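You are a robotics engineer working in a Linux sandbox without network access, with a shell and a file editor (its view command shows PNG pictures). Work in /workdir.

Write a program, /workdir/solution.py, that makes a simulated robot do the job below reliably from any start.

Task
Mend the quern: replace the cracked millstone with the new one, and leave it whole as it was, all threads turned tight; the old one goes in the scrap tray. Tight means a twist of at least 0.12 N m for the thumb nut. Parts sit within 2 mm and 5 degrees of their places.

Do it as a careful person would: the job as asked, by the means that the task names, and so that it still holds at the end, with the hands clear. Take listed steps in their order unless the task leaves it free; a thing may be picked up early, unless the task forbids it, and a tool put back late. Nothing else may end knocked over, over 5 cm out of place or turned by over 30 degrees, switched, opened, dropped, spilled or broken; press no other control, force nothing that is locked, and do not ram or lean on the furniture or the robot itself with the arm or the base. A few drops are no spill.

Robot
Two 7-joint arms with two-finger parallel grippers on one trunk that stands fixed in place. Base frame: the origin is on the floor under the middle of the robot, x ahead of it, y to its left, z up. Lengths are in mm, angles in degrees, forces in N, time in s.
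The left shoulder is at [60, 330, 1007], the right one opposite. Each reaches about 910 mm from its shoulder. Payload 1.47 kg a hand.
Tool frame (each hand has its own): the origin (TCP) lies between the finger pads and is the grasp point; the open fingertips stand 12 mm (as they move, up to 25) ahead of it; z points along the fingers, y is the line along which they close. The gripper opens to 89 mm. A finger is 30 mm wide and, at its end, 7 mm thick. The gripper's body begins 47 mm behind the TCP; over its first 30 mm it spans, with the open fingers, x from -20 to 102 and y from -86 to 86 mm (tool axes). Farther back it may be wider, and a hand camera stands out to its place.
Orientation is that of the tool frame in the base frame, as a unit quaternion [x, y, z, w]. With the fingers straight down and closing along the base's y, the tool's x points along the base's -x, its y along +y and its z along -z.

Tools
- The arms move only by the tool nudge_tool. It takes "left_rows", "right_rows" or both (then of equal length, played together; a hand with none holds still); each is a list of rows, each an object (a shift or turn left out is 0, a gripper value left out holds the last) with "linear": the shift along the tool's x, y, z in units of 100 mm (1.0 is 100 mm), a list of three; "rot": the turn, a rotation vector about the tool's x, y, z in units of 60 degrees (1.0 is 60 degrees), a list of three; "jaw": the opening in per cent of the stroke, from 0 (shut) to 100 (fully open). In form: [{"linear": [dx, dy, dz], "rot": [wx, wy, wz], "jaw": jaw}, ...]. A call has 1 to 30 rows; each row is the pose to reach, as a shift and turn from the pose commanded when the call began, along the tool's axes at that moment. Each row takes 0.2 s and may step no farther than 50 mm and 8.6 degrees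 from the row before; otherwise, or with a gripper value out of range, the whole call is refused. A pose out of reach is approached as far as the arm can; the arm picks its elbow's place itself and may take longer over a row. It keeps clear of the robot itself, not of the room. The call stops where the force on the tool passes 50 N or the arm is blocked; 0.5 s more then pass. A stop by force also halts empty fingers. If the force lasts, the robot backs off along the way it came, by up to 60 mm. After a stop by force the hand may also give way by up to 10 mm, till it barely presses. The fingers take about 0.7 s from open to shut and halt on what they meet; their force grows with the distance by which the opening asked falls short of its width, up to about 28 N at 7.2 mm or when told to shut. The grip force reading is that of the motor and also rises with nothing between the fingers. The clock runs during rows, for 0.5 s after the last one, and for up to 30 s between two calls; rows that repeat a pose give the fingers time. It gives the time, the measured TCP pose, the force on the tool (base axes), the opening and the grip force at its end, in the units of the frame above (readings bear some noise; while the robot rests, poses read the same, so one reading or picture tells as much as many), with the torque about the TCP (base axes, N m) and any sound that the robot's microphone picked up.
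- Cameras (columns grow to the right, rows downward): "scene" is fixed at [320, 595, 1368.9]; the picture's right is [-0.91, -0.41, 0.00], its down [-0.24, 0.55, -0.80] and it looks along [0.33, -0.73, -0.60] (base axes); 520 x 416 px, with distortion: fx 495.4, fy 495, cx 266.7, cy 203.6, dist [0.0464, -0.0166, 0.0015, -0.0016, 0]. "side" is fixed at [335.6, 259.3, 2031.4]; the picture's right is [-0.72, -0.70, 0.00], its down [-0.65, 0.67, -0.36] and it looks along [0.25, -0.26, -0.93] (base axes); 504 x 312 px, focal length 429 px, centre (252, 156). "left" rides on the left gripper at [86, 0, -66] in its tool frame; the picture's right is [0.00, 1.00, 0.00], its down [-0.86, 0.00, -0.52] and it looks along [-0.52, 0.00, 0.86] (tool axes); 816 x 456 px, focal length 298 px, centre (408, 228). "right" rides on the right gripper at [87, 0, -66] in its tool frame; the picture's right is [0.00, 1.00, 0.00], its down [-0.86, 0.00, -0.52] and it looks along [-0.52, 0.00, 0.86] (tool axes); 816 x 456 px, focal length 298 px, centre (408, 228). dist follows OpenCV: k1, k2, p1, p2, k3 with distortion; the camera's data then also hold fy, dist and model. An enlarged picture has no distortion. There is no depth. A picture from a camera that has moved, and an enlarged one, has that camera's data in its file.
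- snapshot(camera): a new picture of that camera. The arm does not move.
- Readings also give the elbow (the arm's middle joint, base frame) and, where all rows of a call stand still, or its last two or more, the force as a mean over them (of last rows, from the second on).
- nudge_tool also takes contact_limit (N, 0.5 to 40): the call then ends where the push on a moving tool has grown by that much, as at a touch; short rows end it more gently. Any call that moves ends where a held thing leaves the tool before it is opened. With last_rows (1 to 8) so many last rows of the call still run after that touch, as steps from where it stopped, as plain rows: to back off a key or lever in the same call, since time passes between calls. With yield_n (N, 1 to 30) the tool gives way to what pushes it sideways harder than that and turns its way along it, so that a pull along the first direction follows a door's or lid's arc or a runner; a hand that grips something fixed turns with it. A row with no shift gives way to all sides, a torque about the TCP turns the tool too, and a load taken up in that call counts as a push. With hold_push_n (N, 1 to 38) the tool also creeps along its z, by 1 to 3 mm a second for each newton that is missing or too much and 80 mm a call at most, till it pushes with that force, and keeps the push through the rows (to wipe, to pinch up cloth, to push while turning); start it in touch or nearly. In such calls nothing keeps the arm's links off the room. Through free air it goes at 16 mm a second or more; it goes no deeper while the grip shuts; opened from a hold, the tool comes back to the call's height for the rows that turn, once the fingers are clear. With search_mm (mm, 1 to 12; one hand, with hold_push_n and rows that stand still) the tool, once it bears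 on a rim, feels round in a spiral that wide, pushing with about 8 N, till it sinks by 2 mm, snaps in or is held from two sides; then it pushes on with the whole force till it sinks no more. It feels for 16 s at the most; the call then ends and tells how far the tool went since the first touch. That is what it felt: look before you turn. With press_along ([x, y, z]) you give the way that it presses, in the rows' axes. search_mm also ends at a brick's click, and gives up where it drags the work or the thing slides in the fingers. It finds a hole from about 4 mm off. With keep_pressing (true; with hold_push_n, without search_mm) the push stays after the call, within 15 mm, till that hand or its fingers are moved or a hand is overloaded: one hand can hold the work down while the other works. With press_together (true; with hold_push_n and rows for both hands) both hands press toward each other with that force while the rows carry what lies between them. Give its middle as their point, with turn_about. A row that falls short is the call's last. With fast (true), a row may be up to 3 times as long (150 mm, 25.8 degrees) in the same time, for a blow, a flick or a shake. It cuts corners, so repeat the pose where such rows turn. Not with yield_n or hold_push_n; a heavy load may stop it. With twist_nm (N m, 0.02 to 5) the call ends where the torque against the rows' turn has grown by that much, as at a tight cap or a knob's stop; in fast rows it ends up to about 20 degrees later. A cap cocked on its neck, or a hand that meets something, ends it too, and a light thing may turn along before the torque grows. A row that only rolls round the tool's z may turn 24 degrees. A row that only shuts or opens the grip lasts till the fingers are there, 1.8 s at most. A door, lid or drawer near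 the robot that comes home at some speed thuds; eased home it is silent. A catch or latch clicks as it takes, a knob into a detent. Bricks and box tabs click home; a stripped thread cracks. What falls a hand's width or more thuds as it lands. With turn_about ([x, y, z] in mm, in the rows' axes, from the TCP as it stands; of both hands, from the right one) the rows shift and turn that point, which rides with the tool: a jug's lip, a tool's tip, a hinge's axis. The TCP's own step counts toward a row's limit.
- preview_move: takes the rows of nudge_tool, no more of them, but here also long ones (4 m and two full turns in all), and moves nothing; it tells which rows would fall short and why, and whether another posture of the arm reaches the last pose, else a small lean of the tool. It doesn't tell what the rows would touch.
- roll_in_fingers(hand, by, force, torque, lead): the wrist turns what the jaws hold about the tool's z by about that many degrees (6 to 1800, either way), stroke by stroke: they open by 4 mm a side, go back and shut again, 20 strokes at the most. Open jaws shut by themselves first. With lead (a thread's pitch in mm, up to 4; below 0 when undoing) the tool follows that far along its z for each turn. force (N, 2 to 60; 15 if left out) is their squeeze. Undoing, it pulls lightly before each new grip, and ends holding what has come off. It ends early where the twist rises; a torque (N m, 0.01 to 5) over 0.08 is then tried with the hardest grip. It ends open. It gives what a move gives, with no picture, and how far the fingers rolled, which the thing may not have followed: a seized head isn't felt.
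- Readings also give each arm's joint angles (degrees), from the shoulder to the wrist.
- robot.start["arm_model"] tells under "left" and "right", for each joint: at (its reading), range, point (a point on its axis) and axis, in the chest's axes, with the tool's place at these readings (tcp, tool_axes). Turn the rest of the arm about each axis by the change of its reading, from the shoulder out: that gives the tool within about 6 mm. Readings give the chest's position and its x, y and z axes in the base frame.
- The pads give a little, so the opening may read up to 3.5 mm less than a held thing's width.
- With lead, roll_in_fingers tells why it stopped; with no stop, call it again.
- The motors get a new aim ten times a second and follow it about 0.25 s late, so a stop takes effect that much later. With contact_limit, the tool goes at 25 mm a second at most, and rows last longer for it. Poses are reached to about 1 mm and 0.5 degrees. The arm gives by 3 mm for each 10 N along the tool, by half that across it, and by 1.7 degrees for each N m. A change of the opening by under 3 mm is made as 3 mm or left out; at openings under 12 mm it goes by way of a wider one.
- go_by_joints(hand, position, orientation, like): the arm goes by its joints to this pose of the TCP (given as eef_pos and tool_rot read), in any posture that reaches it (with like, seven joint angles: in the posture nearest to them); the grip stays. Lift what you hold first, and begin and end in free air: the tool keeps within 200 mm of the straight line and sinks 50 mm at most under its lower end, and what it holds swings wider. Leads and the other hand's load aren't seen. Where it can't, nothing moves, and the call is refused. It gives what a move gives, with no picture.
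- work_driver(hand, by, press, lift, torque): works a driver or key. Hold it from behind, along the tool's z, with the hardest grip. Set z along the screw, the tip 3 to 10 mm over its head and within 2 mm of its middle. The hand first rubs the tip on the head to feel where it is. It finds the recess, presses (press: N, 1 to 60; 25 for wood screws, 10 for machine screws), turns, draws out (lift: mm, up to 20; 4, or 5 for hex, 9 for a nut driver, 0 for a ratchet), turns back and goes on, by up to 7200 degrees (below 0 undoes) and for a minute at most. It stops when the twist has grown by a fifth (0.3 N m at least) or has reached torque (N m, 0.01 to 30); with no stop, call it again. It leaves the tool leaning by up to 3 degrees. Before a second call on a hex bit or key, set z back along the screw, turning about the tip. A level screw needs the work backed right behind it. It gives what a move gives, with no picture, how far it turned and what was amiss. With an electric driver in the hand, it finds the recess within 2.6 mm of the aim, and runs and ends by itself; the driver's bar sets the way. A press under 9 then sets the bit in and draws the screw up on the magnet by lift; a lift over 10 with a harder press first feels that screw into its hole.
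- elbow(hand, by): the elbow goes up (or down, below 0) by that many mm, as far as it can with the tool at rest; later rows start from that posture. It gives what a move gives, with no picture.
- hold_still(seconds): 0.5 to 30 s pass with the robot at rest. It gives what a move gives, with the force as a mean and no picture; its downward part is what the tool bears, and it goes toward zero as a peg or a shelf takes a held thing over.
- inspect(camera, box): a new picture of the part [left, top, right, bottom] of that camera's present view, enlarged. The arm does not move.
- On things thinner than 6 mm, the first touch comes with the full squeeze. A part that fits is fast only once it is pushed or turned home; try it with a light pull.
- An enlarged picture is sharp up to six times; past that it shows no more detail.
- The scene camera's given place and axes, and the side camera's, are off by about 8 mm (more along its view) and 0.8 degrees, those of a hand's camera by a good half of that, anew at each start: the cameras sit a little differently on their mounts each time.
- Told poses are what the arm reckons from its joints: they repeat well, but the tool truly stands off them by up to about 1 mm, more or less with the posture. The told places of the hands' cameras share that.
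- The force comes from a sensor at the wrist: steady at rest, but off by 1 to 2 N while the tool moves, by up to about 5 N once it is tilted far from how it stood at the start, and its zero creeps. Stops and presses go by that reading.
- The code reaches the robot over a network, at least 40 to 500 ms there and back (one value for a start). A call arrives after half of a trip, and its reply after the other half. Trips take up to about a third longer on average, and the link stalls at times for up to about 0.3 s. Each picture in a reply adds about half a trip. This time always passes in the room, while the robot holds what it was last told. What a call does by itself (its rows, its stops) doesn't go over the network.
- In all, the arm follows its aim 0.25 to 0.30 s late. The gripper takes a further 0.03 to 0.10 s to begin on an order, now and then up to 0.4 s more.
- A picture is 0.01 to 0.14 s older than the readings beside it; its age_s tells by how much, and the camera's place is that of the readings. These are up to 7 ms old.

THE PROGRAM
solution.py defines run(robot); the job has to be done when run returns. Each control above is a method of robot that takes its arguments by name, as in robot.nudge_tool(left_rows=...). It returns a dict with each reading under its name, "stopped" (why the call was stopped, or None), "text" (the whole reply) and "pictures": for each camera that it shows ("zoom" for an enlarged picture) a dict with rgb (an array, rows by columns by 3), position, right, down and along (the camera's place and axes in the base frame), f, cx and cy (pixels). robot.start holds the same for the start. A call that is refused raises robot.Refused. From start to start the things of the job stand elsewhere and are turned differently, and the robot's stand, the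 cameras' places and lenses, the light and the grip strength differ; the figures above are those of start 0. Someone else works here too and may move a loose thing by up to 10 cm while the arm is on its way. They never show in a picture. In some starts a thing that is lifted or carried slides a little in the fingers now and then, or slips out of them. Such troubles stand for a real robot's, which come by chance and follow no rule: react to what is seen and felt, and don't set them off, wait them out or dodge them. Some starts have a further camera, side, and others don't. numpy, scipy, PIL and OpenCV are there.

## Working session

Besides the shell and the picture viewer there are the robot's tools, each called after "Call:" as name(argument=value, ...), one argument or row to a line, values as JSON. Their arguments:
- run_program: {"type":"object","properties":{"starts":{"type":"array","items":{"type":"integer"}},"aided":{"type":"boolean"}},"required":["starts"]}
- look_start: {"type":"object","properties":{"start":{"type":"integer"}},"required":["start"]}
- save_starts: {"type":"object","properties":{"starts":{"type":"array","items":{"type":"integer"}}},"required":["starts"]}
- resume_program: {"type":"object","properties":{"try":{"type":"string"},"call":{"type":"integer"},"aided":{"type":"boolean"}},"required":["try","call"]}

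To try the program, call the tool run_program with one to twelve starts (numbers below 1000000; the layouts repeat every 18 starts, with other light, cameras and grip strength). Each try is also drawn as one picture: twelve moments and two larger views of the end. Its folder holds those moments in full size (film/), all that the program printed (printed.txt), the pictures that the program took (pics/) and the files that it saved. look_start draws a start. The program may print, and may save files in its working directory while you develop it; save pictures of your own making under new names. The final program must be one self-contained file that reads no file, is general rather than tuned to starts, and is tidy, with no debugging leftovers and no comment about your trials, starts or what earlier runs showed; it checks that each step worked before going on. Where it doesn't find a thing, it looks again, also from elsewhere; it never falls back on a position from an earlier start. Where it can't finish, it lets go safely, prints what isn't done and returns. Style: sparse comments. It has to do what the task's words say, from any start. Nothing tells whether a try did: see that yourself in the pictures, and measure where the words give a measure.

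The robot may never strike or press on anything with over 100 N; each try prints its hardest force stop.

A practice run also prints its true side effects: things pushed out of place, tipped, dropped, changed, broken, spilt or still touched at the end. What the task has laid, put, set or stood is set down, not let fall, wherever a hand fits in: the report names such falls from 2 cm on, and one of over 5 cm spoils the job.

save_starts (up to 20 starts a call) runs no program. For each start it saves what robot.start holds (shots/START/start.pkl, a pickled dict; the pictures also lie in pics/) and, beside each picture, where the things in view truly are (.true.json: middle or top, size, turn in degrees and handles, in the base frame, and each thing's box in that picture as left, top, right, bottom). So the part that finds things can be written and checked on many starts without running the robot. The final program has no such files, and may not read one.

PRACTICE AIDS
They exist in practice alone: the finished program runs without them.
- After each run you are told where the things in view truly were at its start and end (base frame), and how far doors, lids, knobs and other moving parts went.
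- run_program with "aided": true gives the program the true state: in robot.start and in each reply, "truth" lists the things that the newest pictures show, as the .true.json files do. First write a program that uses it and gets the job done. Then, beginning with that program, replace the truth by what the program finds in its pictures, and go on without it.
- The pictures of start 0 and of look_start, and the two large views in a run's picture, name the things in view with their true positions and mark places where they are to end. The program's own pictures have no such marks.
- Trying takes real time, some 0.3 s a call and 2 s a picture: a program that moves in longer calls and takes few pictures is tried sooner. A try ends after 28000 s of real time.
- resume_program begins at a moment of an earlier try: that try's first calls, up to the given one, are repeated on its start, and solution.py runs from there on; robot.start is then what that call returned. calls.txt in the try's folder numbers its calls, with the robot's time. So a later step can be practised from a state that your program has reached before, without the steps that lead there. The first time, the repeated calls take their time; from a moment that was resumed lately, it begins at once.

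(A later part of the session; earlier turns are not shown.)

```bash
cd /workdir && cat src/g_scene.py src/h_handle.py
```

```text
# ---------------------------------------------------------------- knowing where things are

class Bench:
    """The things on the table, and the hands' ways to find them and to move among them."""

    def __init__(self, robot):
        self.robot = robot
        self.hands = [Hand(robot, "right"), Hand(robot, "left")]
        stone, stone_grips = stone_shape(Shape()), [(0, 0, 13)]
        self.quern = Thing("quern", base_shape(Shape()), "dark", (0, 0, 30), 66, 1)
        self.tray = Thing("scrap tray", tray_shape(Shape(3)), "white", (0, 0, 15), 62, 180)
        self.old = Thing("cracked stone", stone, "brown", (0, 0, 15), 30, 180, BED_TOP, stone_grips)
        self.new = Thing("new stone", stone, "grey", (0, 0, 15), 30, 180, BED_TOP, stone_grips)
        self.crank = Thing("crank", crank_shape(Shape()), "red", (3, 0, 4), 17, 360, STONE_TOP, [(0, 0, 4), (49, 0, 27)])
        self.nut = Thing("thumb nut", nut_shape(Shape(1)), "brass", (0, 0, 13), 16, 30, SHOULDER, [(0, 0, 18)])
        self.things = [self.quern, self.tray, self.old, self.new, self.crank, self.nut]
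        self.on_spindle = {self.old: (BED_TOP, 0), self.crank: (STONE_TOP, 0), self.nut: (SHOULDER, 0)}
        self.table = self.crank_yaw = None

    @property
    def worker(self):
        return self.hands[0]

    def known(self, *left_out):
        return [(thing.shape, thing.pose) for thing in self.things if thing.pose is not None and thing not in left_out]

    def screens(self, view, thing):
        """What may hide the thing in this view."""
        return self.known(thing) + view.load

    def place(self, thing, pose):
        """Notes a thing's pose (None: unknown); what is on the spindle goes with the quern."""
        thing.pose = pose
        if thing is self.quern:
            for part, (height, yaw) in self.on_spindle.items():
                part.pose = None if pose is None else standing(*pose[:2, 3], self.table.z + height, yaw)

    def threaded(self, pose):
        """Whether a part in this pose has the spindle through it."""
        return (self.quern.pose is not None and apart(pose, self.quern.pose) < 3.5 and tilt_of(pose) < 10
                and pose[2, 3] < self.table.z + SPINDLE_TOP)

    def release(self, hand):
        part, hand.part = hand.part, None
        part.pose = hand.pose @ hand.grip
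        if self.threaded(part.pose):
            self.on_spindle[part] = part.pose[2, 3] - self.table.z, yaw_of(part.pose)
        hand.set_jaws(hand.width + 14)
        hand.aim = hand.pose

    def choose_worker(self, quern, part=None):
        """The work on the quern falls to a hand that reaches it, and if possible the part too."""
        def trouble(hand):
            return hand.awkward(quern[:3, 3] + 150 * UP), 0 if part is None else hand.awkward(part[:3, 3]), hand.sign

        if not any(hand.part for hand in self.hands):
            self.hands.sort(key=trouble)

    # moving

    def travel(self, hand, goal, opening=None):
        """Goes to the goal, or as near above it as is clear. What is held is carried low."""
        self.make_way(hand)
        self.cross(hand, goal, opening)

    def make_way(self, hand):
        self.withdraw(self.hands[hand is self.hands[0]])

    def go_near(self, hand, goal):
        with suppress(OutOfReach):
            self.travel(hand, hand.pulled_in(goal), None if hand.part else Hand.OPEN)

    def withdraw(self, hand):
        home = pointing_down(400, hand.sign * 360, self.table.z + 320, hand.sign * 30)
        if apart(hand.pose, home) > 40:
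            self.cross(hand, home)

    def cross(self, hand, goal, opening=None):
        points = [hand_points(round(width)) for width in (hand.opening, opening) if width is not None]
        if hand.part:
            points.append(apply(hand.grip, hand.part.shape.edges[::2, 0]))
        points, step = np.vstack(points), 18 if hand.part else 36
        heights = self.table.heights(self.known(), margin=10)
        poses = [hand.aim] + hand.route([goal], step)
        levels = np.array([pose[2, 3] for pose in poses])
        least = levels + 10 - [self.table.clearance(heights, apply(pose, points)) for pose in poses]
        if apart(hand.aim, goal) > 60:
            lowest = levels - [apply(pose, points)[:, 2].min() for pose in poses]
            least[1:-1] = np.maximum(least, self.table.z + lowest + (32 if hand.part else 150))[1:-1]
        first, last = (raised(poses[k], max(least[k] - levels[k], 0)) for k in (0, -1))
        least[[0, -1]] = first[2, 3], last[2, 3]
        wide = ndimage.maximum_filter1d(least if hand.part else np.maximum(least, levels), 3)
        arch = np.minimum(np.maximum.accumulate(wide), np.maximum.accumulate(wide[::-1])[::-1])
        limit = max(hand.overreach(first), hand.overreach(last), 0)
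        poses = [hand.pulled_in(raised(pose, lift), limit) for pose, lift in zip(poses, arch - levels)]
        if hand.part and first[2, 3] > levels[0] + 3 and hand.move([first], 5, contact_limit=12):
            name = hand.part.name
            self.release(hand)
            raise Again(f"the {name} doesn't come free")
        if opening is not None and first[2, 3] > levels[0] + 3:
            hand.move([first])
        hand.move([first, *poses, last], step + 1, opening)

    # looking

    def get_bearings(self):
        """Finds the quern and the table's height, and calibrates both hand cameras on the quern."""
        views = [View(self.robot.start["pictures"][hand.side], hand) for hand in self.hands]
        for attempt in range(4):
            self.table = Table(table_height(views))
            for view in views:
                view.hand.table_tint = table_tint(view, self.table.z)
            for point in patches(views, self.quern, (600, 0), (250, 450), [self.table.z + 25])[:3]:
                guess = standing(point[0], point[1], self.table.z)
                self.choose_worker(guess)
                if self.worker.overreach(pointing_down(*point + 120 * UP, 0)) < 30 and self.calibrate_on(guess):
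                    return
            for hand in self.hands:
                self.cross(hand, pointing_down(400 + 40 * attempt, hand.sign * 220, self.table.z + 330, 0))
            views = [hand.look() for hand in self.hands]
        raise Failed("the quern wasn't found")

    def circle(self, hand, pose):
        """Sightings of the whole quern from five sides, or None if it isn't there or was moved meanwhile."""
        sightings = []
        for k, (height, roll, x, y) in enumerate([(270, 20, -30, 0), (200, 20, 0, 30), (215, 110, 25, -25),
                                                  (195, 200, -25, 0), (215, 290, 0, -30)]):
            self.go_near(hand, standing(*pose[:3, 3], hand.sign * roll) @ pointing_down(x, y, height, 0))
            view = hand.look(pose[:3, 3] + 60 * UP, 85 if k else 130)
            before, pose = pose, sight_quern(view, pose)
            if match([view], WHOLE_QUERN, pose) < 0.42 or (k and apart(before, pose) > 25):
                return None
            sightings.append((view.told, inverse(view.camera) @ pose))
        return sightings

    def calibrate_on(self, guess):
        worker, helper = self.hands
        sightings = self.circle(worker, guess)
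        if not sightings:
            return False
        pose = calibrate(worker, sightings)
        top = pointing_down(*pose[:2, 3], pose[2, 3] + NUT_TOP + fingertip(0), worker.sign * 200)
        self.travel(worker, raised(top, 22), 0)
        worker.set_jaws(0)
        touched = worker.feel(raised(top, -14), 2.5)
        z = worker.pose[2, 3] - NUT_TOP - fingertip(0)
        worker.move([raised(top, 50)])
        if not touched or abs(z - pose[2, 3]) > 14:
            return False
        self.table = Table(z)
        pose = calibrate(worker, sightings, z)
        sightings = self.circle(helper, pose)
        if not sightings:
            return False
        calibrate(helper, sightings, z)
        self.on_spindle = {part: (part.seat, yaw_of(pose)) for part in self.on_spindle}
        self.place(self.quern, pose)
        self.crank_yaw = yaw_of(pose)
        return True

    def survey(self, attempt=0):
        """Wide views of the table; notes it if the quern or the tray has been moved."""
        hand, views = self.worker, []
        x, y = (580, 0) if self.quern.pose is None else self.quern.pose[:2, 3]
        for dx, dy, roll in [[(-160, 230, 10), (-160, -170, 10), (0, -60, 90)],
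                             [(40, 260, 90), (40, -150, 270), (-200, 0, 10)],
                             [(-100, -220, 300), (-100, 330, 70), (60, 0, 180)]][attempt % 3]:
            pose = pointing_down(max(x + dx, 390), y + hand.sign * dy, self.table.z + 310, hand.sign * roll, 10)
            self.go_near(hand, pose)
            views.append(hand.look())
        for thing in (self.quern, self.tray):
            if thing.pose is not None and match(views, thing.shape, thing.pose, self.screens(views[0], thing), 2) < 0.3:
                self.place(thing, None)
        self.table.chart(views, self.known())
        return views

    def ceiling(self, cells):
        return self.table.at(self.table.heights(self.known(), margin=25, clutter=False), cells) + 45

    def find(self, *things):
        """Searches the whole table for these things, and for the quern and the tray if they are missing."""
        for attempt in range(4):
            views = self.survey(attempt)
            wanted = [thing for thing in dict.fromkeys((self.quern, self.tray) + things) if thing.pose is None]
            for thing in wanted:
                heights = self.table.z + (np.arange(5, 150, 10) if thing.grips else thing.middle[2:])
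                for point in patches(views, thing, (600, 0), (320, 700), heights, self.ceiling)[:3]:
                    if thing.pose is None and self.table.at(self.table.top, point):
                        self.examine(thing, point, attempt)
            self.table.chart(views, self.known())
            missing = [thing.name for thing in wanted if thing.pose is None]
            if not missing:
                return
        raise Failed(f"the {' and the '.join(missing)} can't be found")

    def examine(self, thing, point, attempt=0):
        """Takes two close views of the place and notes the thing's pose if it is there."""
        over = pointing_down(*point + (55 + thing.radius) * UP, 0)
        hand = min(self.hands, key=lambda hand: (not hand.part, hand.awkward(over[:3, 3])))
        if hand.overreach(over) > 90:
            return
        views = []
        for roll in (30, 120) if attempt % 2 == 0 else (290, 200):
            self.go_near(hand, over @ turn(z=-hand.sign * roll))
            views.append(hand.look(point, thing.radius + 45))
        heights = point[2] + (np.arange(-28, 29, 4) if thing.grips else np.zeros(1))
        closer = patches(views, thing, point, (2.5 * thing.radius,) * 2, heights)[:1] if thing.grips else []
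        for near in closer + [point]:
            pose, quality = recognise(views, thing, near, self.screens(views[0], thing))
            if quality > 0.45 and self.possible(thing, pose):
                self.place(thing, pose if thing.grips else standing(*pose[:2, 3], self.table.z, yaw_of(pose)))
                if thing is self.nut and self.threaded(pose):
                    self.on_spindle[thing] = pose[2, 3] - self.table.z, 0
                return

    def possible(self, thing, pose):
        points = apply(pose, thing.shape.edges[::5, 0])
        return points[:, 2].min() > self.table.z - 5 and all(
            shape.depth(apply(inverse(at), points)).max() < 4 for shape, at in self.known(thing))

    def confirm(self, view, thing):
        """Refines a thing's pose from the view; it has to be about where it was."""
        others, shape = self.screens(view, thing), thing.shape
        if thing in self.on_spindle:
            pose = scan([view], shape, spins(thing.pose, thing.period), grid(1, 0, 0, 12), 1, others)[0]
            pose = refine([view], shape, pose, [0.3, 0.3, 3, 0.3, 0.3, 8], others)
        else:
            pose = scan([view], shape, [thing.pose], grid(2, 16, 16, 0), 1.5, others)[0]
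            pose = refine([view], shape, pose, [5, 5, 0.05, 0.05, 0.05, min(thing.period / 20, 8)], others)
        if match([view], shape, pose, others, 0.6) < 0.4:
            self.on_spindle.pop(thing, None)
            self.place(thing, None)
            raise Again(f"the {thing.name} isn't where it was")
        if thing in self.on_spindle:
            self.on_spindle[thing] = pose[2, 3] - self.table.z, yaw_of(pose)
        self.place(thing, pose)

    def confirm_quern(self, hand):
        view = hand.look(self.quern.pose[:3, 3] + 85 * UP, 72)
        if hand.part:
            self.measure_grip(view)
        self.confirm(view, self.quern)
        return view

    def measure_grip(self, view):
        """Finds how the held part sits in the fingers."""
        hand, part = view.hand, view.hand.part
        pivot = shift(z=apply(hand.grip, part.grips[0])[2])
        poses = [view.tool @ pivot @ turn(y=lean) @ inverse(pivot) @ hand.grip for lean in (0, -9, 9, -18, 18)]
        poses = poses[:1] + scan([view], part.shape, poses, grid(1.5, 9, 0, 14) @ view.tool[:3, :3].T, 1.2, keep=5)
        poses = [refine([view], part.shape, pose, [4, 0.5, 4, 1.5, 6, 8], (), part.middle, view.tool) for pose in poses]
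        pose = max(poses, key=lambda pose: match([view], part.shape, pose))
        axis = view.tool[:3, :3] @ hand.grip[:3, 2]
        bend = np.cross(pose[:3, 2], axis)
        if np.linalg.norm(bend) < np.radians(2.5):
            pose = shift(*pose[:3, 3]) @ turn(*np.degrees(bend)) @ shift(*-pose[:3, 3]) @ pose
            pose = refine([view], part.shape, pose, [4, 0.5, 4, 0.01, 0.01, 8], (), part.middle, view.tool)
        hand.sure = match([view], part.shape, pose) > 0.38
        if hand.sure:
            hand.grip = inverse(view.tool) @ pose


# ---------------------------------------------------------------- picking up and setting down

def righting(axis, yaw, pitch):
    """The pitch at which to set down a part that was gripped at this yaw and pitch, and a cost for what is left."""
    along, across, up = axis @ turn(z=yaw)[:3, :3]
    lean = np.degrees(np.arctan2(along, up))
    if abs(across) > 0.25:
        return pitch, 80
    for goals, slack, cost in (([0], 32, 0), ([-90, 90] if abs(lean) > 110 else [], 8, 20)):
        for goal in goals:
            wanted = pitch + wrap(goal - lean)
            release = np.clip(wanted, -28, 60)
            if abs(wanted - release) <= slack:
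                return release, cost + abs(wanted - release) / 5
    return pitch, 45


class Handler(Bench):

    def grasp_at(self, hand, part, heights, tool):
        """Centres the tool on the part: (how far it had to rise, its pose, the width), or None if there is no room."""
        local = apply(inverse(tool) @ part.pose, part.shape.edges[:, 0])
        between = local[(abs(local[:, 0]) < 16) & (local[:, 2] < 9), 1]
        width = round(np.ptp(between))
        if width > 76 or hand.overreach(tool) > 30:
            return None
        tool = tool @ shift(y=(between.min() + between.max()) / 2, z=9 - fingertip(width))
        points = np.vstack([hand_points(width), hand_points(width + 14)])
        lift = max(1.5 - self.table.clearance(heights, apply(tool, points)), 0)
        return (lift, raised(tool, lift), width) if lift < 7.2 else None

    def grasps(self, hand, part, ready, wish):
        """Ways to grip the part and their costs. Ready ones take it upright, by its axis; others are to right it."""
        axis, keyed = part.pose[:3, 2], ready and part is self.crank
        first = yaw_of(part.pose) if abs(axis[2]) > 0.98 else np.degrees(np.arctan2(axis[1], axis[0]))
        centres, pitches = (part.grips[:1], [0]) if ready else (part.grips, [0, -15, -28, 20, 40])
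        for centre, offset, pitch in product(centres, range(0, 360, 15), pitches):
            yaw = first + offset
            cost = hand.strain(yaw) + abs(pitch) / 15 + keyed * abs(wrap(offset)) / 12
            if not ready:
                cost += righting(axis, yaw, pitch)[1] + 12 * ((centre is part.grips[0]) != (axis[2] > 0.8))
            elif wish:
                cost += wish(yaw)
            if not (keyed and abs(wrap(offset, 180)) > 15):
                for slide in (0, 4, -4) if ready else (0, 4, -4, 8, -8):
                    yield cost + abs(slide), pointing_down(*apply(part.pose, centre), yaw, pitch) @ shift(x=slide)

    def plan_grasp(self, hand, part, ready, wish):
        self.make_way(hand)
        heights, plans, refused = self.table.heights(self.known(part), margin=2.5), [], []
        for cost, tool in self.grasps(hand, part, ready, wish):
            plan = self.grasp_at(hand, part, heights, tool)
            if plan:
                plans.append((cost + plan[0], *plan[1:]))
        for _, tool, width in sorted(plans, key=lambda plan: plan[0]):
            if not any(np.allclose(tool[:3, :3], other) for other in refused):
                if hand.reaches(tool):
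                    return tool, width
                refused.append(tool[:3, :3])
        return None

    def approach(self, hand, part, ready=True, wish=None):
        """Brings the open fingers round the part; returns its width, or None if the hand can't get there."""
        seated = part in self.on_spindle
        for _ in range(4):
            plan = self.plan_grasp(hand, part, ready, wish)
            if not plan:
                return None
            (tool, width), before = plan, part.pose
            self.travel(hand, raised(tool, 40), width + 14)
            self.confirm(self.confirm_quern(hand) if seated else hand.look(part.centre, part.radius + 35), part)
            if apart(before, part.pose) < 3 and (part is not self.crank or angle_between(before, part.pose) < 4):
                tool = shift(*(part.pose - before)[:3, 3]) @ tool
                break
        else:
            raise Again(f"the {part.name} doesn't lie still")
        hand.move([raised(tool, hand.aim[2, 3] - tool[2, 3])], opening=width + 14)
        if hand.feel(tool, 5, step=3) > 2.5:
            hand.move([raised(hand.aim, 40)])
            self.place(self.quern if seated else part, None)
            raise Again(f"the fingers met something on their way to the {part.name}")
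        return width

    def pick(self, hand, part, ready=True, wish=None):
        width = self.approach(hand, part, ready, wish)
        if width is None:
            return False
        hand.set_jaws(0)
        if hand.opening < 8 or (ready and abs(hand.opening - width) > 5):
            hand.set_jaws(width + 14)
            self.place(self.quern if part in self.on_spindle else part, None)
            raise Again(f"the fingers missed the {part.name}")
        self.take(hand, part, inverse(hand.pose) @ part.pose)
        return True

    def take(self, hand, part, grip):
        hand.part, hand.grip, hand.width, hand.sure = part, grip, hand.opening, True
        part.pose = None
        self.on_spindle.pop(part, None)

    def resting(self, hand, spot, yaw, pitch):
        """The tool's pose with the held part's lowest point at the spot's level, and its middle over the spot."""
        tool = pointing_down(0, 0, 0, yaw, pitch)
        corners = apply(tool @ hand.grip, hand.part.corners)
        low, high = corners.min(0), corners.max(0)
        return shift(*spot - np.r_[(low + high)[:2] / 2, low[2]]) @ tool

    def plan_rest(self, hand, spots, pitch, liked_yaw):
        self.make_way(hand)
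        heights, refused = self.table.heights(self.known(), margin=6), []
        points = np.vstack([hand_points(hand.width), hand_points(hand.width + 14)])
        yaws = sorted(liked_yaw + np.arange(0, 360, 20), key=lambda yaw: abs(wrap(yaw - liked_yaw)) / 20 + hand.strain(yaw))
        for spot in spots:
            for yaw in yaws:
                tool = self.resting(hand, spot, yaw, pitch)
                body = apply(tool, points)
                body[:, 2] -= 4 * (body[:, 2] > spot[2] + 20)
                if hand.overreach(tool) < 0 and self.table.clearance(heights, body) > -0.5 and refused.count(yaw) < 2:
                    if hand.reaches(tool):
                        return spot, yaw
                    refused.append(yaw)
        return None

    def free_spots(self, part, takers):
        """Bare places for the part within these hands' reach: roomy, well inside the edge and near the quern."""
        table, size = self.table, np.ptp(part.corners, axis=0).max() / 2
        room = table.distance(table.bare & (table.heights(self.known()) < table.z + 1))
        near = self.worker.pose if self.quern.pose is None else self.quern.pose
        cost = (np.linalg.norm(table.cells[..., :2] - near[:2, 3], axis=2)
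                - 2 * np.minimum(room, size + 45) - 1.5 * np.minimum(table.distance(table.top), 110)
                - 1.5 * np.minimum(table.distance(table.clutter < 50), 160))
        good = room > size + 20
        for hand in self.hands:
            x, y = np.moveaxis(table.cells - hand.shoulder, -1, 0)[:2]
            within = (np.hypot(x, y) < 675) & (-hand.sign * y < 0.85 * x)
            good &= within | (hand not in takers)
            cost += 150 * within    # leaves room where both hands reach, to pass things on
        spots = table.cells[::6, ::6][good[::6, ::6]] + table.z * UP
        return spots[np.argsort(table.at(cost, spots))][:150]

    def set_down(self, hand, spot, yaw, pitch):
        part = hand.part
        self.travel(hand, raised(self.resting(hand, spot, yaw, pitch), 14))
        self.measure_grip(hand.look(apply(hand.pose @ hand.grip, part.middle), part.radius + 20))
        drop = self.resting(hand, spot, yaw, pitch)[2, 3] - hand.aim[2, 3]
        early = hand.feel(raised(hand.aim, drop - 10), 2.5) - 10
        if early > (5 if hand.sure else 20):
            self.find()
            raise Again(f"something lies where the {part.name} was to go")
        self.release(hand)

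    def put_aside(self, hand, taker):
        """Sets the held part on a bare spot that the taker can reach, as upright as the wrist can turn it."""
        part, held = hand.part, pointing_down(0, 0, 0, 0) @ hand.grip
        pitch_now = np.degrees(np.arcsin(-(turn(z=-hand.yaw) @ hand.aim)[0, 2]))
        best, cost = righting((turn(y=pitch_now) @ held)[:3, 2], 0, pitch_now)
        liked = hand.sign * 50 if cost > 40 else hand.sign * 130 if best > 20 else hand.yaw
        for attempt in range(2):
            spots = self.free_spots(part, {hand, taker})
            for pitch in (best, pitch_now):
                plan = self.plan_rest(hand, spots, pitch, liked)
                if plan:
                    self.set_down(hand, *plan, pitch)
                    if not hand.sure or tilt_of(part.pose) > 4:
                        point, part.pose = part.centre, None
                        hand.move([raised(hand.aim, 70)], 15)
                        self.examine(part, point)
                    return
            self.find()
        raise Failed(f"there is no room to set the {part.name} down")

    def held_well(self, hand):
        return hand.sure and hand.grip[2, 2] < -0.985 and np.hypot(*hand.grip[:2, 3]) < 12
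```

```bash
cd /workdir && cat src/i_job.py; cat devsrc/debug.py; cat build.sh
```

```text
# ---------------------------------------------------------------- the job

class Mender(Handler):

    def fetch(self, part, taker, wish=None, hold=True):
        """Gets the part upright into the taker's fingers or, without hold, onto the table."""
        for _ in range(16):
            holder = next((hand for hand in self.hands if hand.part), None)
            if hold and taker.part is part and self.held_well(taker):
                return
            if holder:
                self.put_aside(holder, taker)
            elif part.pose is None:
                self.find(part)
            elif part is self.nut and part in self.on_spindle:
                self.unscrew()
            elif not hold and tilt_of(part.pose) < 5 and part.pose[2, 3] < self.table.z + 2:
                return
            else:
                self.pick_somehow(part, taker, wish)
        raise Failed(f"the {part.name} can't be got upright")

    def pick_somehow(self, part, taker, wish):
        seated = part in self.on_spindle
        hands = sorted(self.hands, key=lambda hand: (hand.awkward(part.centre), hand is not taker))
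        for ready, hand in product([True, False][int(tilt_of(part.pose) > 8):2 - seated], hands):
            if self.pick(hand, part, ready, wish if hand is taker else None):
                return
        self.place(self.quern if seated else part, None)
        raise Again(f"no hand can get at the {part.name}")

    def surround_nut(self):
        """Brings the open fingers round the nut; returns how far the nut stands over its seat."""
        if self.approach(self.worker, self.nut, wish=lambda yaw: self.worker.strain(yaw, easy=40)) is None:
            raise Failed("the hand can't get at the thumb nut")
        return self.on_spindle[self.nut][0] - SHOULDER

    def unscrew(self):
        hand = self.worker
        for _ in range(8):
            self.surround_nut()
            grip = inverse(hand.pose) @ self.nut.pose
            hand.roll(-1800)
            if hand.opening < 33:
                if hand.opening < 20:
                    raise Again("the fingers lost the thumb nut")
                return self.take(hand, self.nut, grip)
        raise Failed("the thumb nut doesn't come off")

    def take_off_nut(self):
        self.fetch(self.nut, self.worker, hold=False)

    def take_off_crank(self):
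        self.fetch(self.crank, self.worker, hold=False)

    def scrap_old_stone(self):
        def spot():
            return self.tray.pose[:3, 3] + TRAY_FLOOR * UP

        hand = min(self.hands, key=lambda hand: hand.awkward(spot() + 70 * UP))
        self.fetch(self.old, hand)
        plan = self.plan_rest(hand, [spot()], 0, hand.yaw)
        if not plan:
            raise Failed("the hand can't get into the scrap tray")
        self.travel(hand, raised(self.resting(hand, *plan, 0), 40))
        self.confirm(hand.look(), self.tray)
        self.set_down(hand, spot(), plan[1], 0)
        self.travel(hand, raised(hand.aim, 50))
        self.confirm(hand.look(self.old.centre, 65), self.old)

    def line_up(self, part, yaw):
        """Holds the part over the spindle; returns the tool's pose with the part on its seat."""
        hand = self.worker

        def tool(height):
            return standing(*self.quern.pose[:2, 3], self.table.z + height, yaw) @ inverse(hand.grip)

        for _ in range(3):
            self.travel(hand, tool(SPINDLE_TOP + 11))
            self.confirm_quern(hand)
            if not self.held_well(hand):
                raise Again(f"the {part.name} sits askew in the fingers")
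            if apart(hand.pose, tool(0)) < 3 and angle_between(hand.pose, tool(0)) < 5:
                hand.move([tool(SPINDLE_TOP + 4)], 4)
                return tool(part.seat)
        raise Again(f"the {part.name} can't be lined up with the spindle")

    def give_up_grip(self, reason):
        self.worker.sure = False
        raise Again(reason)

    def slide_on(self, part, yaw):
        """Puts the stone or the crank on its seat at this yaw."""
        hand, yaws = self.worker, yaw + np.arange(0, 360, part.period)
        self.fetch(part, hand, lambda grasp: min(map(hand.strain, yaws + grasp - yaw_of(part.pose))))
        lag = yaw_of(pointing_down(0, 0, 0, 0) @ hand.grip)
        home = self.line_up(part, min(yaws, key=lambda yaw: hand.strain(yaw - lag)))
        hand.feel(raised(home, -2), 5, step=2)
        for _ in range(3):
            if hand.pose[2, 3] > home[2, 3] + 2:
                hand.press([{}] * 3, 9, search_mm=3)
        if hand.pose[2, 3] > home[2, 3] + 4:
            self.give_up_grip(f"the {part.name} doesn't go on")
        self.release(hand)

    def look_down_at(self, part):
        hand = self.worker
        self.travel(hand, pointing_down(*self.quern.pose[:2, 3], self.table.z + part.seat + 70, hand.yaw), Hand.OPEN)
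        self.confirm(self.confirm_quern(hand), part)

    def mount(self, part, yaw):
        hand = self.worker
        if part not in self.on_spindle:
            self.slide_on(part, yaw)
        for attempt in range(3):
            self.look_down_at(part)
            if part not in self.on_spindle or self.on_spindle[part][0] > part.seat + 1.8:
                self.fetch(part, hand, hold=False)
                raise Again(f"the {part.name} wasn't down on its seat")
            error = wrap(yaw - yaw_of(part.pose), part.period)
            if abs(error) < 2.2 or attempt == 2 or not self.pick(hand, part):
                return
            self.measure_grip(hand.look(apply(hand.pose @ hand.grip, part.middle), part.radius + 20))
            error = wrap(yaw - yaw_of(hand.pose @ hand.grip), part.period)
            hand.move([hand.aim @ hand.grip @ turn(z=error) @ inverse(hand.grip)])
            self.release(hand)

    def fit_new_stone(self):
        self.mount(self.new, self.crank_yaw)

    def fit_crank(self):
        if self.crank not in self.on_spindle and not self.worker.part:
            self.fit_new_stone()
        self.mount(self.crank, self.crank_yaw + wrap(self.on_spindle[self.new][1] - self.crank_yaw, 60))

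    def start_nut(self):
        hand = self.worker
        self.fetch(self.nut, hand)
        home = self.line_up(self.nut, hand.sign * hand.MID_YAW + 120 + yaw_of(pointing_down(0, 0, 0, 0) @ hand.grip))
        hand.feel(raised(home, 3), 3, step=1)
        if hand.pose[2, 3] > home[2, 3] + 8.8:
            hand.press([{}] * 3, 6, search_mm=3)
        if hand.pose[2, 3] > home[2, 3] + 9.5:
            self.give_up_grip("the thumb nut doesn't find its thread")
        rows = [{"rot": (-hand.grip[:3, 2] * k * 8 / 60).tolist()} for k in range(1, 16)]
        for _ in range(2):
            hand.press(rows, 4, turn_about=hand.grip[:3, 3].tolist())
        self.release(hand)

    def screw_on_nut(self):
        if self.nut not in self.on_spindle:
            self.start_nut()
        tight, before = False, np.inf
        for _ in range(8):
            gap = self.surround_nut()
            if tight and gap < 1.2:
                return
            if gap > 2.5 and (tight or gap > before - 0.7):
                self.unscrew()
                raise Again("the thumb nut doesn't run down its thread")
            tight, before = "torque asked" in self.worker.roll(1800, torque=NUT_TORQUE), gap
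        raise Failed("the thumb nut doesn't get tight")

    def carry_out(self, step, part):
        for _ in range(10):
            try:
                lost = [] if part.pose is not None or any(hand.part for hand in self.hands) else [part]
                if lost or self.quern.pose is None or self.tray.pose is None:
                    self.find(*lost)
                self.choose_worker(self.quern.pose, part.pose)
                return step()
            except Again as reason:
                print(f"Trying again: {reason}.")
                if isinstance(reason, Blocked):
                    self.place(self.tray, None)    # has the whole table charted anew
        raise Failed("too many things went wrong")

    def clear_off(self):
        for hand in sorted(self.hands, key=lambda hand: not hand.part):
            with suppress(Again, Failed, self.robot.Refused):
                if hand.part:
                    self.put_aside(hand, hand)
            try:
                if hand.part:
                    hand.feel(raised(hand.aim, self.table.z - hand.aim[2, 3]), 4, step=4)
                    self.release(hand)
                self.withdraw(hand)
            except (Again, self.robot.Refused) as reason:
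                print(f"The {hand.side} hand isn't clear: {reason}.")


def run(robot):
    mender = Mender(robot)
    steps = [("take off the thumb nut", mender.take_off_nut, mender.nut),
             ("take off the crank", mender.take_off_crank, mender.crank),
             ("put the cracked stone in the scrap tray", mender.scrap_old_stone, mender.old),
             ("fit the new stone", mender.fit_new_stone, mender.new),
             ("fit the crank", mender.fit_crank, mender.crank),
             ("screw the thumb nut tight", mender.screw_on_nut, mender.nut)]
    try:
        mender.get_bearings()
        mender.carry_out(lambda: None, mender.new)
        while steps:
            mender.carry_out(*steps[0][1:])
            print(f"Done: {steps.pop(0)[0]}.")
    except (Again, Failed, robot.Refused) as reason:
        print(f"Stopped: {reason}. Not done: {'; '.join(step[0] for step in steps)}.")
    mender.clear_off()


# ---------------------------------------------------------------- DEV ONLY
import pickle, time, traceback, copy
LOG = open("log.txt", "w", buffering=1)
LAST = {}
DEPTH, CLOCK, TRUTH, NPIC, NCALL = [0], [0.0], {}, [0], [0]

def ps(T):
    return '(%.1f %.1f %.1f y%.1f t%.1f)' % (*T[:3, 3], yaw_of(T), tilt_of(T)) if T is not None else 'None'

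def show(x):
    if isinstance(x, Hand): return x.side
    if isinstance(x, Thing): return x.name
    if isinstance(x, View): return 'view%d' % getattr(x, 'n', -1)
    if isinstance(x, Shape): return 'shape'
    if isinstance(x, np.ndarray):
        if x.shape == (4, 4): return ps(x)
        return str(x.astype(float).round(1).tolist()) if x.size < 8 else 'array%s' % (x.shape,)
    if isinstance(x, dict): return 'row'
    if isinstance(x, set): x = list(x)
    if isinstance(x, (list, tuple)): return '[' + ', '.join(show(y) for y in (x if len(x) < 3 else x[-1:])) + (' of %d' % len(x) if len(x) >= 3 else '') + ']'
    if isinstance(x, (float, np.floating)): return '%.2f' % x
    if callable(x): return getattr(x, '__name__', 'fn')
    return str(x)[:70]

def log(*a):
    LOG.write('%6.1f #%-3d %s%s\n' % (CLOCK[0], NCALL[0], ' ' * DEPTH[0], ' '.join(str(x) for x in a)))

def traced(fn, name, method, after=None, enter=True):
    def inner(*a, **k):
        args = ', '.join([show(x) for x in a[method:]] + ['%s=%s' % (n, show(x)) for n, x in k.items()])
        if enter: log(name + '(' + args + ')')
        DEPTH[0] += 1; t0 = time.process_time()
        try:
            r = fn(*a, **k)
        except Exception as e:
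            if not getattr(e, 'logged', False): log('!!', type(e).__name__, e)
            e.logged = True
            raise
        finally:
            DEPTH[0] -= 1
        extra = after(*a, **k) if after else ''
        if not enter: log(name + '(' + args + ') ->', show(r), extra, 'cpu %.1f' % (time.process_time() - t0) if time.process_time() - t0 > 0.5 else '')
        elif r is not None or extra: log(' ' + name, '->', show(r), extra)
        return r
    return inner

def trace(cls, names, after=None, enter=True):
    for n in names.split():
        if cls is None:
            if n in globals(): globals()[n] = traced(globals()[n], n, 0, after, enter)
        elif hasattr(cls, n): setattr(cls, n, traced(getattr(cls, n), n, 0 if cls is Hand else 1, after, enter))

def dump(m, tag):
    robot = m.robot
    try:
        m.robot = None
        for h in m.hands: h.robot = None
        state = dict(poses={t.name: t.pose for t in m.things}, z=m.table.z if m.table else None, on={t.name: v for t, v in m.on_spindle.items()},
                     hands=[{k: (v.name if isinstance(v, Thing) else v) for k, v in h.__dict__.items()} for h in m.hands],
                     extra={k: v for k, v in m.__dict__.items() if isinstance(v, (float, int, np.floating, type(None)))},
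                     table={k: v for k, v in m.table.__dict__.items() if k != 'cells'} if m.table else None)
        import zlib
        open('state_%03d_%s.pkz' % (NCALL[0], tag), 'wb').write(zlib.compress(pickle.dumps(state)))
    finally:
        m.robot = robot
        for h in m.hands: h.robot = robot

def truth_of(thing):
    key = {'quern': 'spice quern', 'scrap tray': 'scrap tray', 'cracked stone': 'cracked m', 'new stone': 'new m', 'crank': 'crank', 'thumb nut': 'thumb'}[thing.name]
    return ' '.join('T[%s]' % v for k, v in TRUTH.items() if key in k)

_view_init = View.__init__
def view_init(self, picture, hand):
    _view_init(self, picture, hand)
    NPIC[0] += 1; self.n = NPIC[0]
    ok, png = cv2.imencode('.png', np.ascontiguousarray(picture['rgb'][:, :, ::-1]))
    pickle.dump(dict(pic={k: v for k, v in picture.items() if k != 'rgb'}, png=png, side=hand.side, camera=hand.camera, mount=hand.mount, opening=hand.opening,
                     tint=hand.table_tint, grip=hand.grip, part=hand.part.name if hand.part else None, truth=dict(TRUTH)), open('view_%03d.pkl' % self.n, 'wb'))
View.__init__ = view_init

trace(Hand, 'move feel press set_jaws roll', lambda h, *a, **k: 'at %s w%.1f F%s j%s' % (ps(h.pose), h.opening, np.round(LAST[h.side + '_force']).astype(int).tolist(), np.round(LAST[h.side + '_joint angles']).astype(int)[[0, 2, 6]].tolist()), enter=False)
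trace(Hand, 'look', enter=False)
trace(None, 'recognise sight_quern calibrate table_height table_tint', enter=False)
_match, _patches = match, patches
def match(views, shape, pose, *a, **k):
    r = _match(views, shape, pose, *a, **k); log('match', show(views), ps(pose), '%.2f' % r); return r
def patches(views, thing, *a, **k):
    r = _patches(views, thing, *a, **k); log('patches', thing.name, [p.round().tolist() for p in r[:4]]); return r
trace(Mender, 'get_bearings circle calibrate_on survey find examine travel approach pick release set_down put_aside fetch unscrew surround_nut line_up slide_on start_nut mount look_down_at clear_off')
trace(Mender, 'plan_grasp plan_rest possible free_spots', enter=False)
trace(Mender, 'confirm', lambda m, v, t: ps(t.pose) + ' ' + truth_of(t))
trace(Mender, 'measure_grip', lambda m, v: 'grip %s sure %s part %s %s' % (ps(turn(y=180) @ v.hand.grip), v.hand.sure, ps(v.tool @ v.hand.grip), truth_of(v.hand.part)))
_carry_out = Mender.carry_out
def carry_out(self, step, *a):
    dump(self, getattr(step, '__name__', 'step').strip('<>'))
    log('==== STEP', show(step), [(h.side, np.r_[h.mount[:3, 3], rotation_vector(h.mount)].round(2).tolist()) for h in self.hands])
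    return _carry_out(self, step, *a)
Mender.carry_out = carry_out

class Tap:
    def __init__(self, robot):
        self._r, self.start, self.Refused = robot, robot.start, robot.Refused
        self.note(robot.start)
    def note(self, reply):
        LAST.update({k: v for k, v in reply.items() if k != 'pictures'})
        CLOCK[0] = reply.get('time_s', CLOCK[0])
        for t in reply.get('truth') or []:
            if 'centre' in t: TRUTH[t['name']] = '@%.0f %s foot %s y%s t%s' % (CLOCK[0], t['centre'], t['foot_top_z'][0], t['yaw'], t['tilt'])
    def __getattr__(self, name):
        fn = getattr(self._r, name)
        def call(**k):
            reply = fn(**k); NCALL[0] += 1
            self.note(reply)
            if reply.get('stopped'): log('  stop:', reply['stopped'][:110])
            for line in reply['text'].split('\n'):
                if any(w in line for w in ('sound', 'heard', 'microphone', 'fingers rolled', 'short', 'reach')) and 'every row' not in line: log('  ', name, line[:230])
            return reply
        return call

_run = run
def run(robot):
    try:
        _run(Tap(robot))
    except Exception:
        log(traceback.format_exc()); print(traceback.format_exc()[-900:])
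    log('END cpu %.0f rss %d' % (time.process_time(), __import__('resource').getrusage(0).ru_maxrss / 1024))
#!/bin/bash
# build.sh [extra dev files]
cd /workdir; cat src/*.py "$@" > solution.py; python3 -m py_compile solution.py && wc -l solution.py
```

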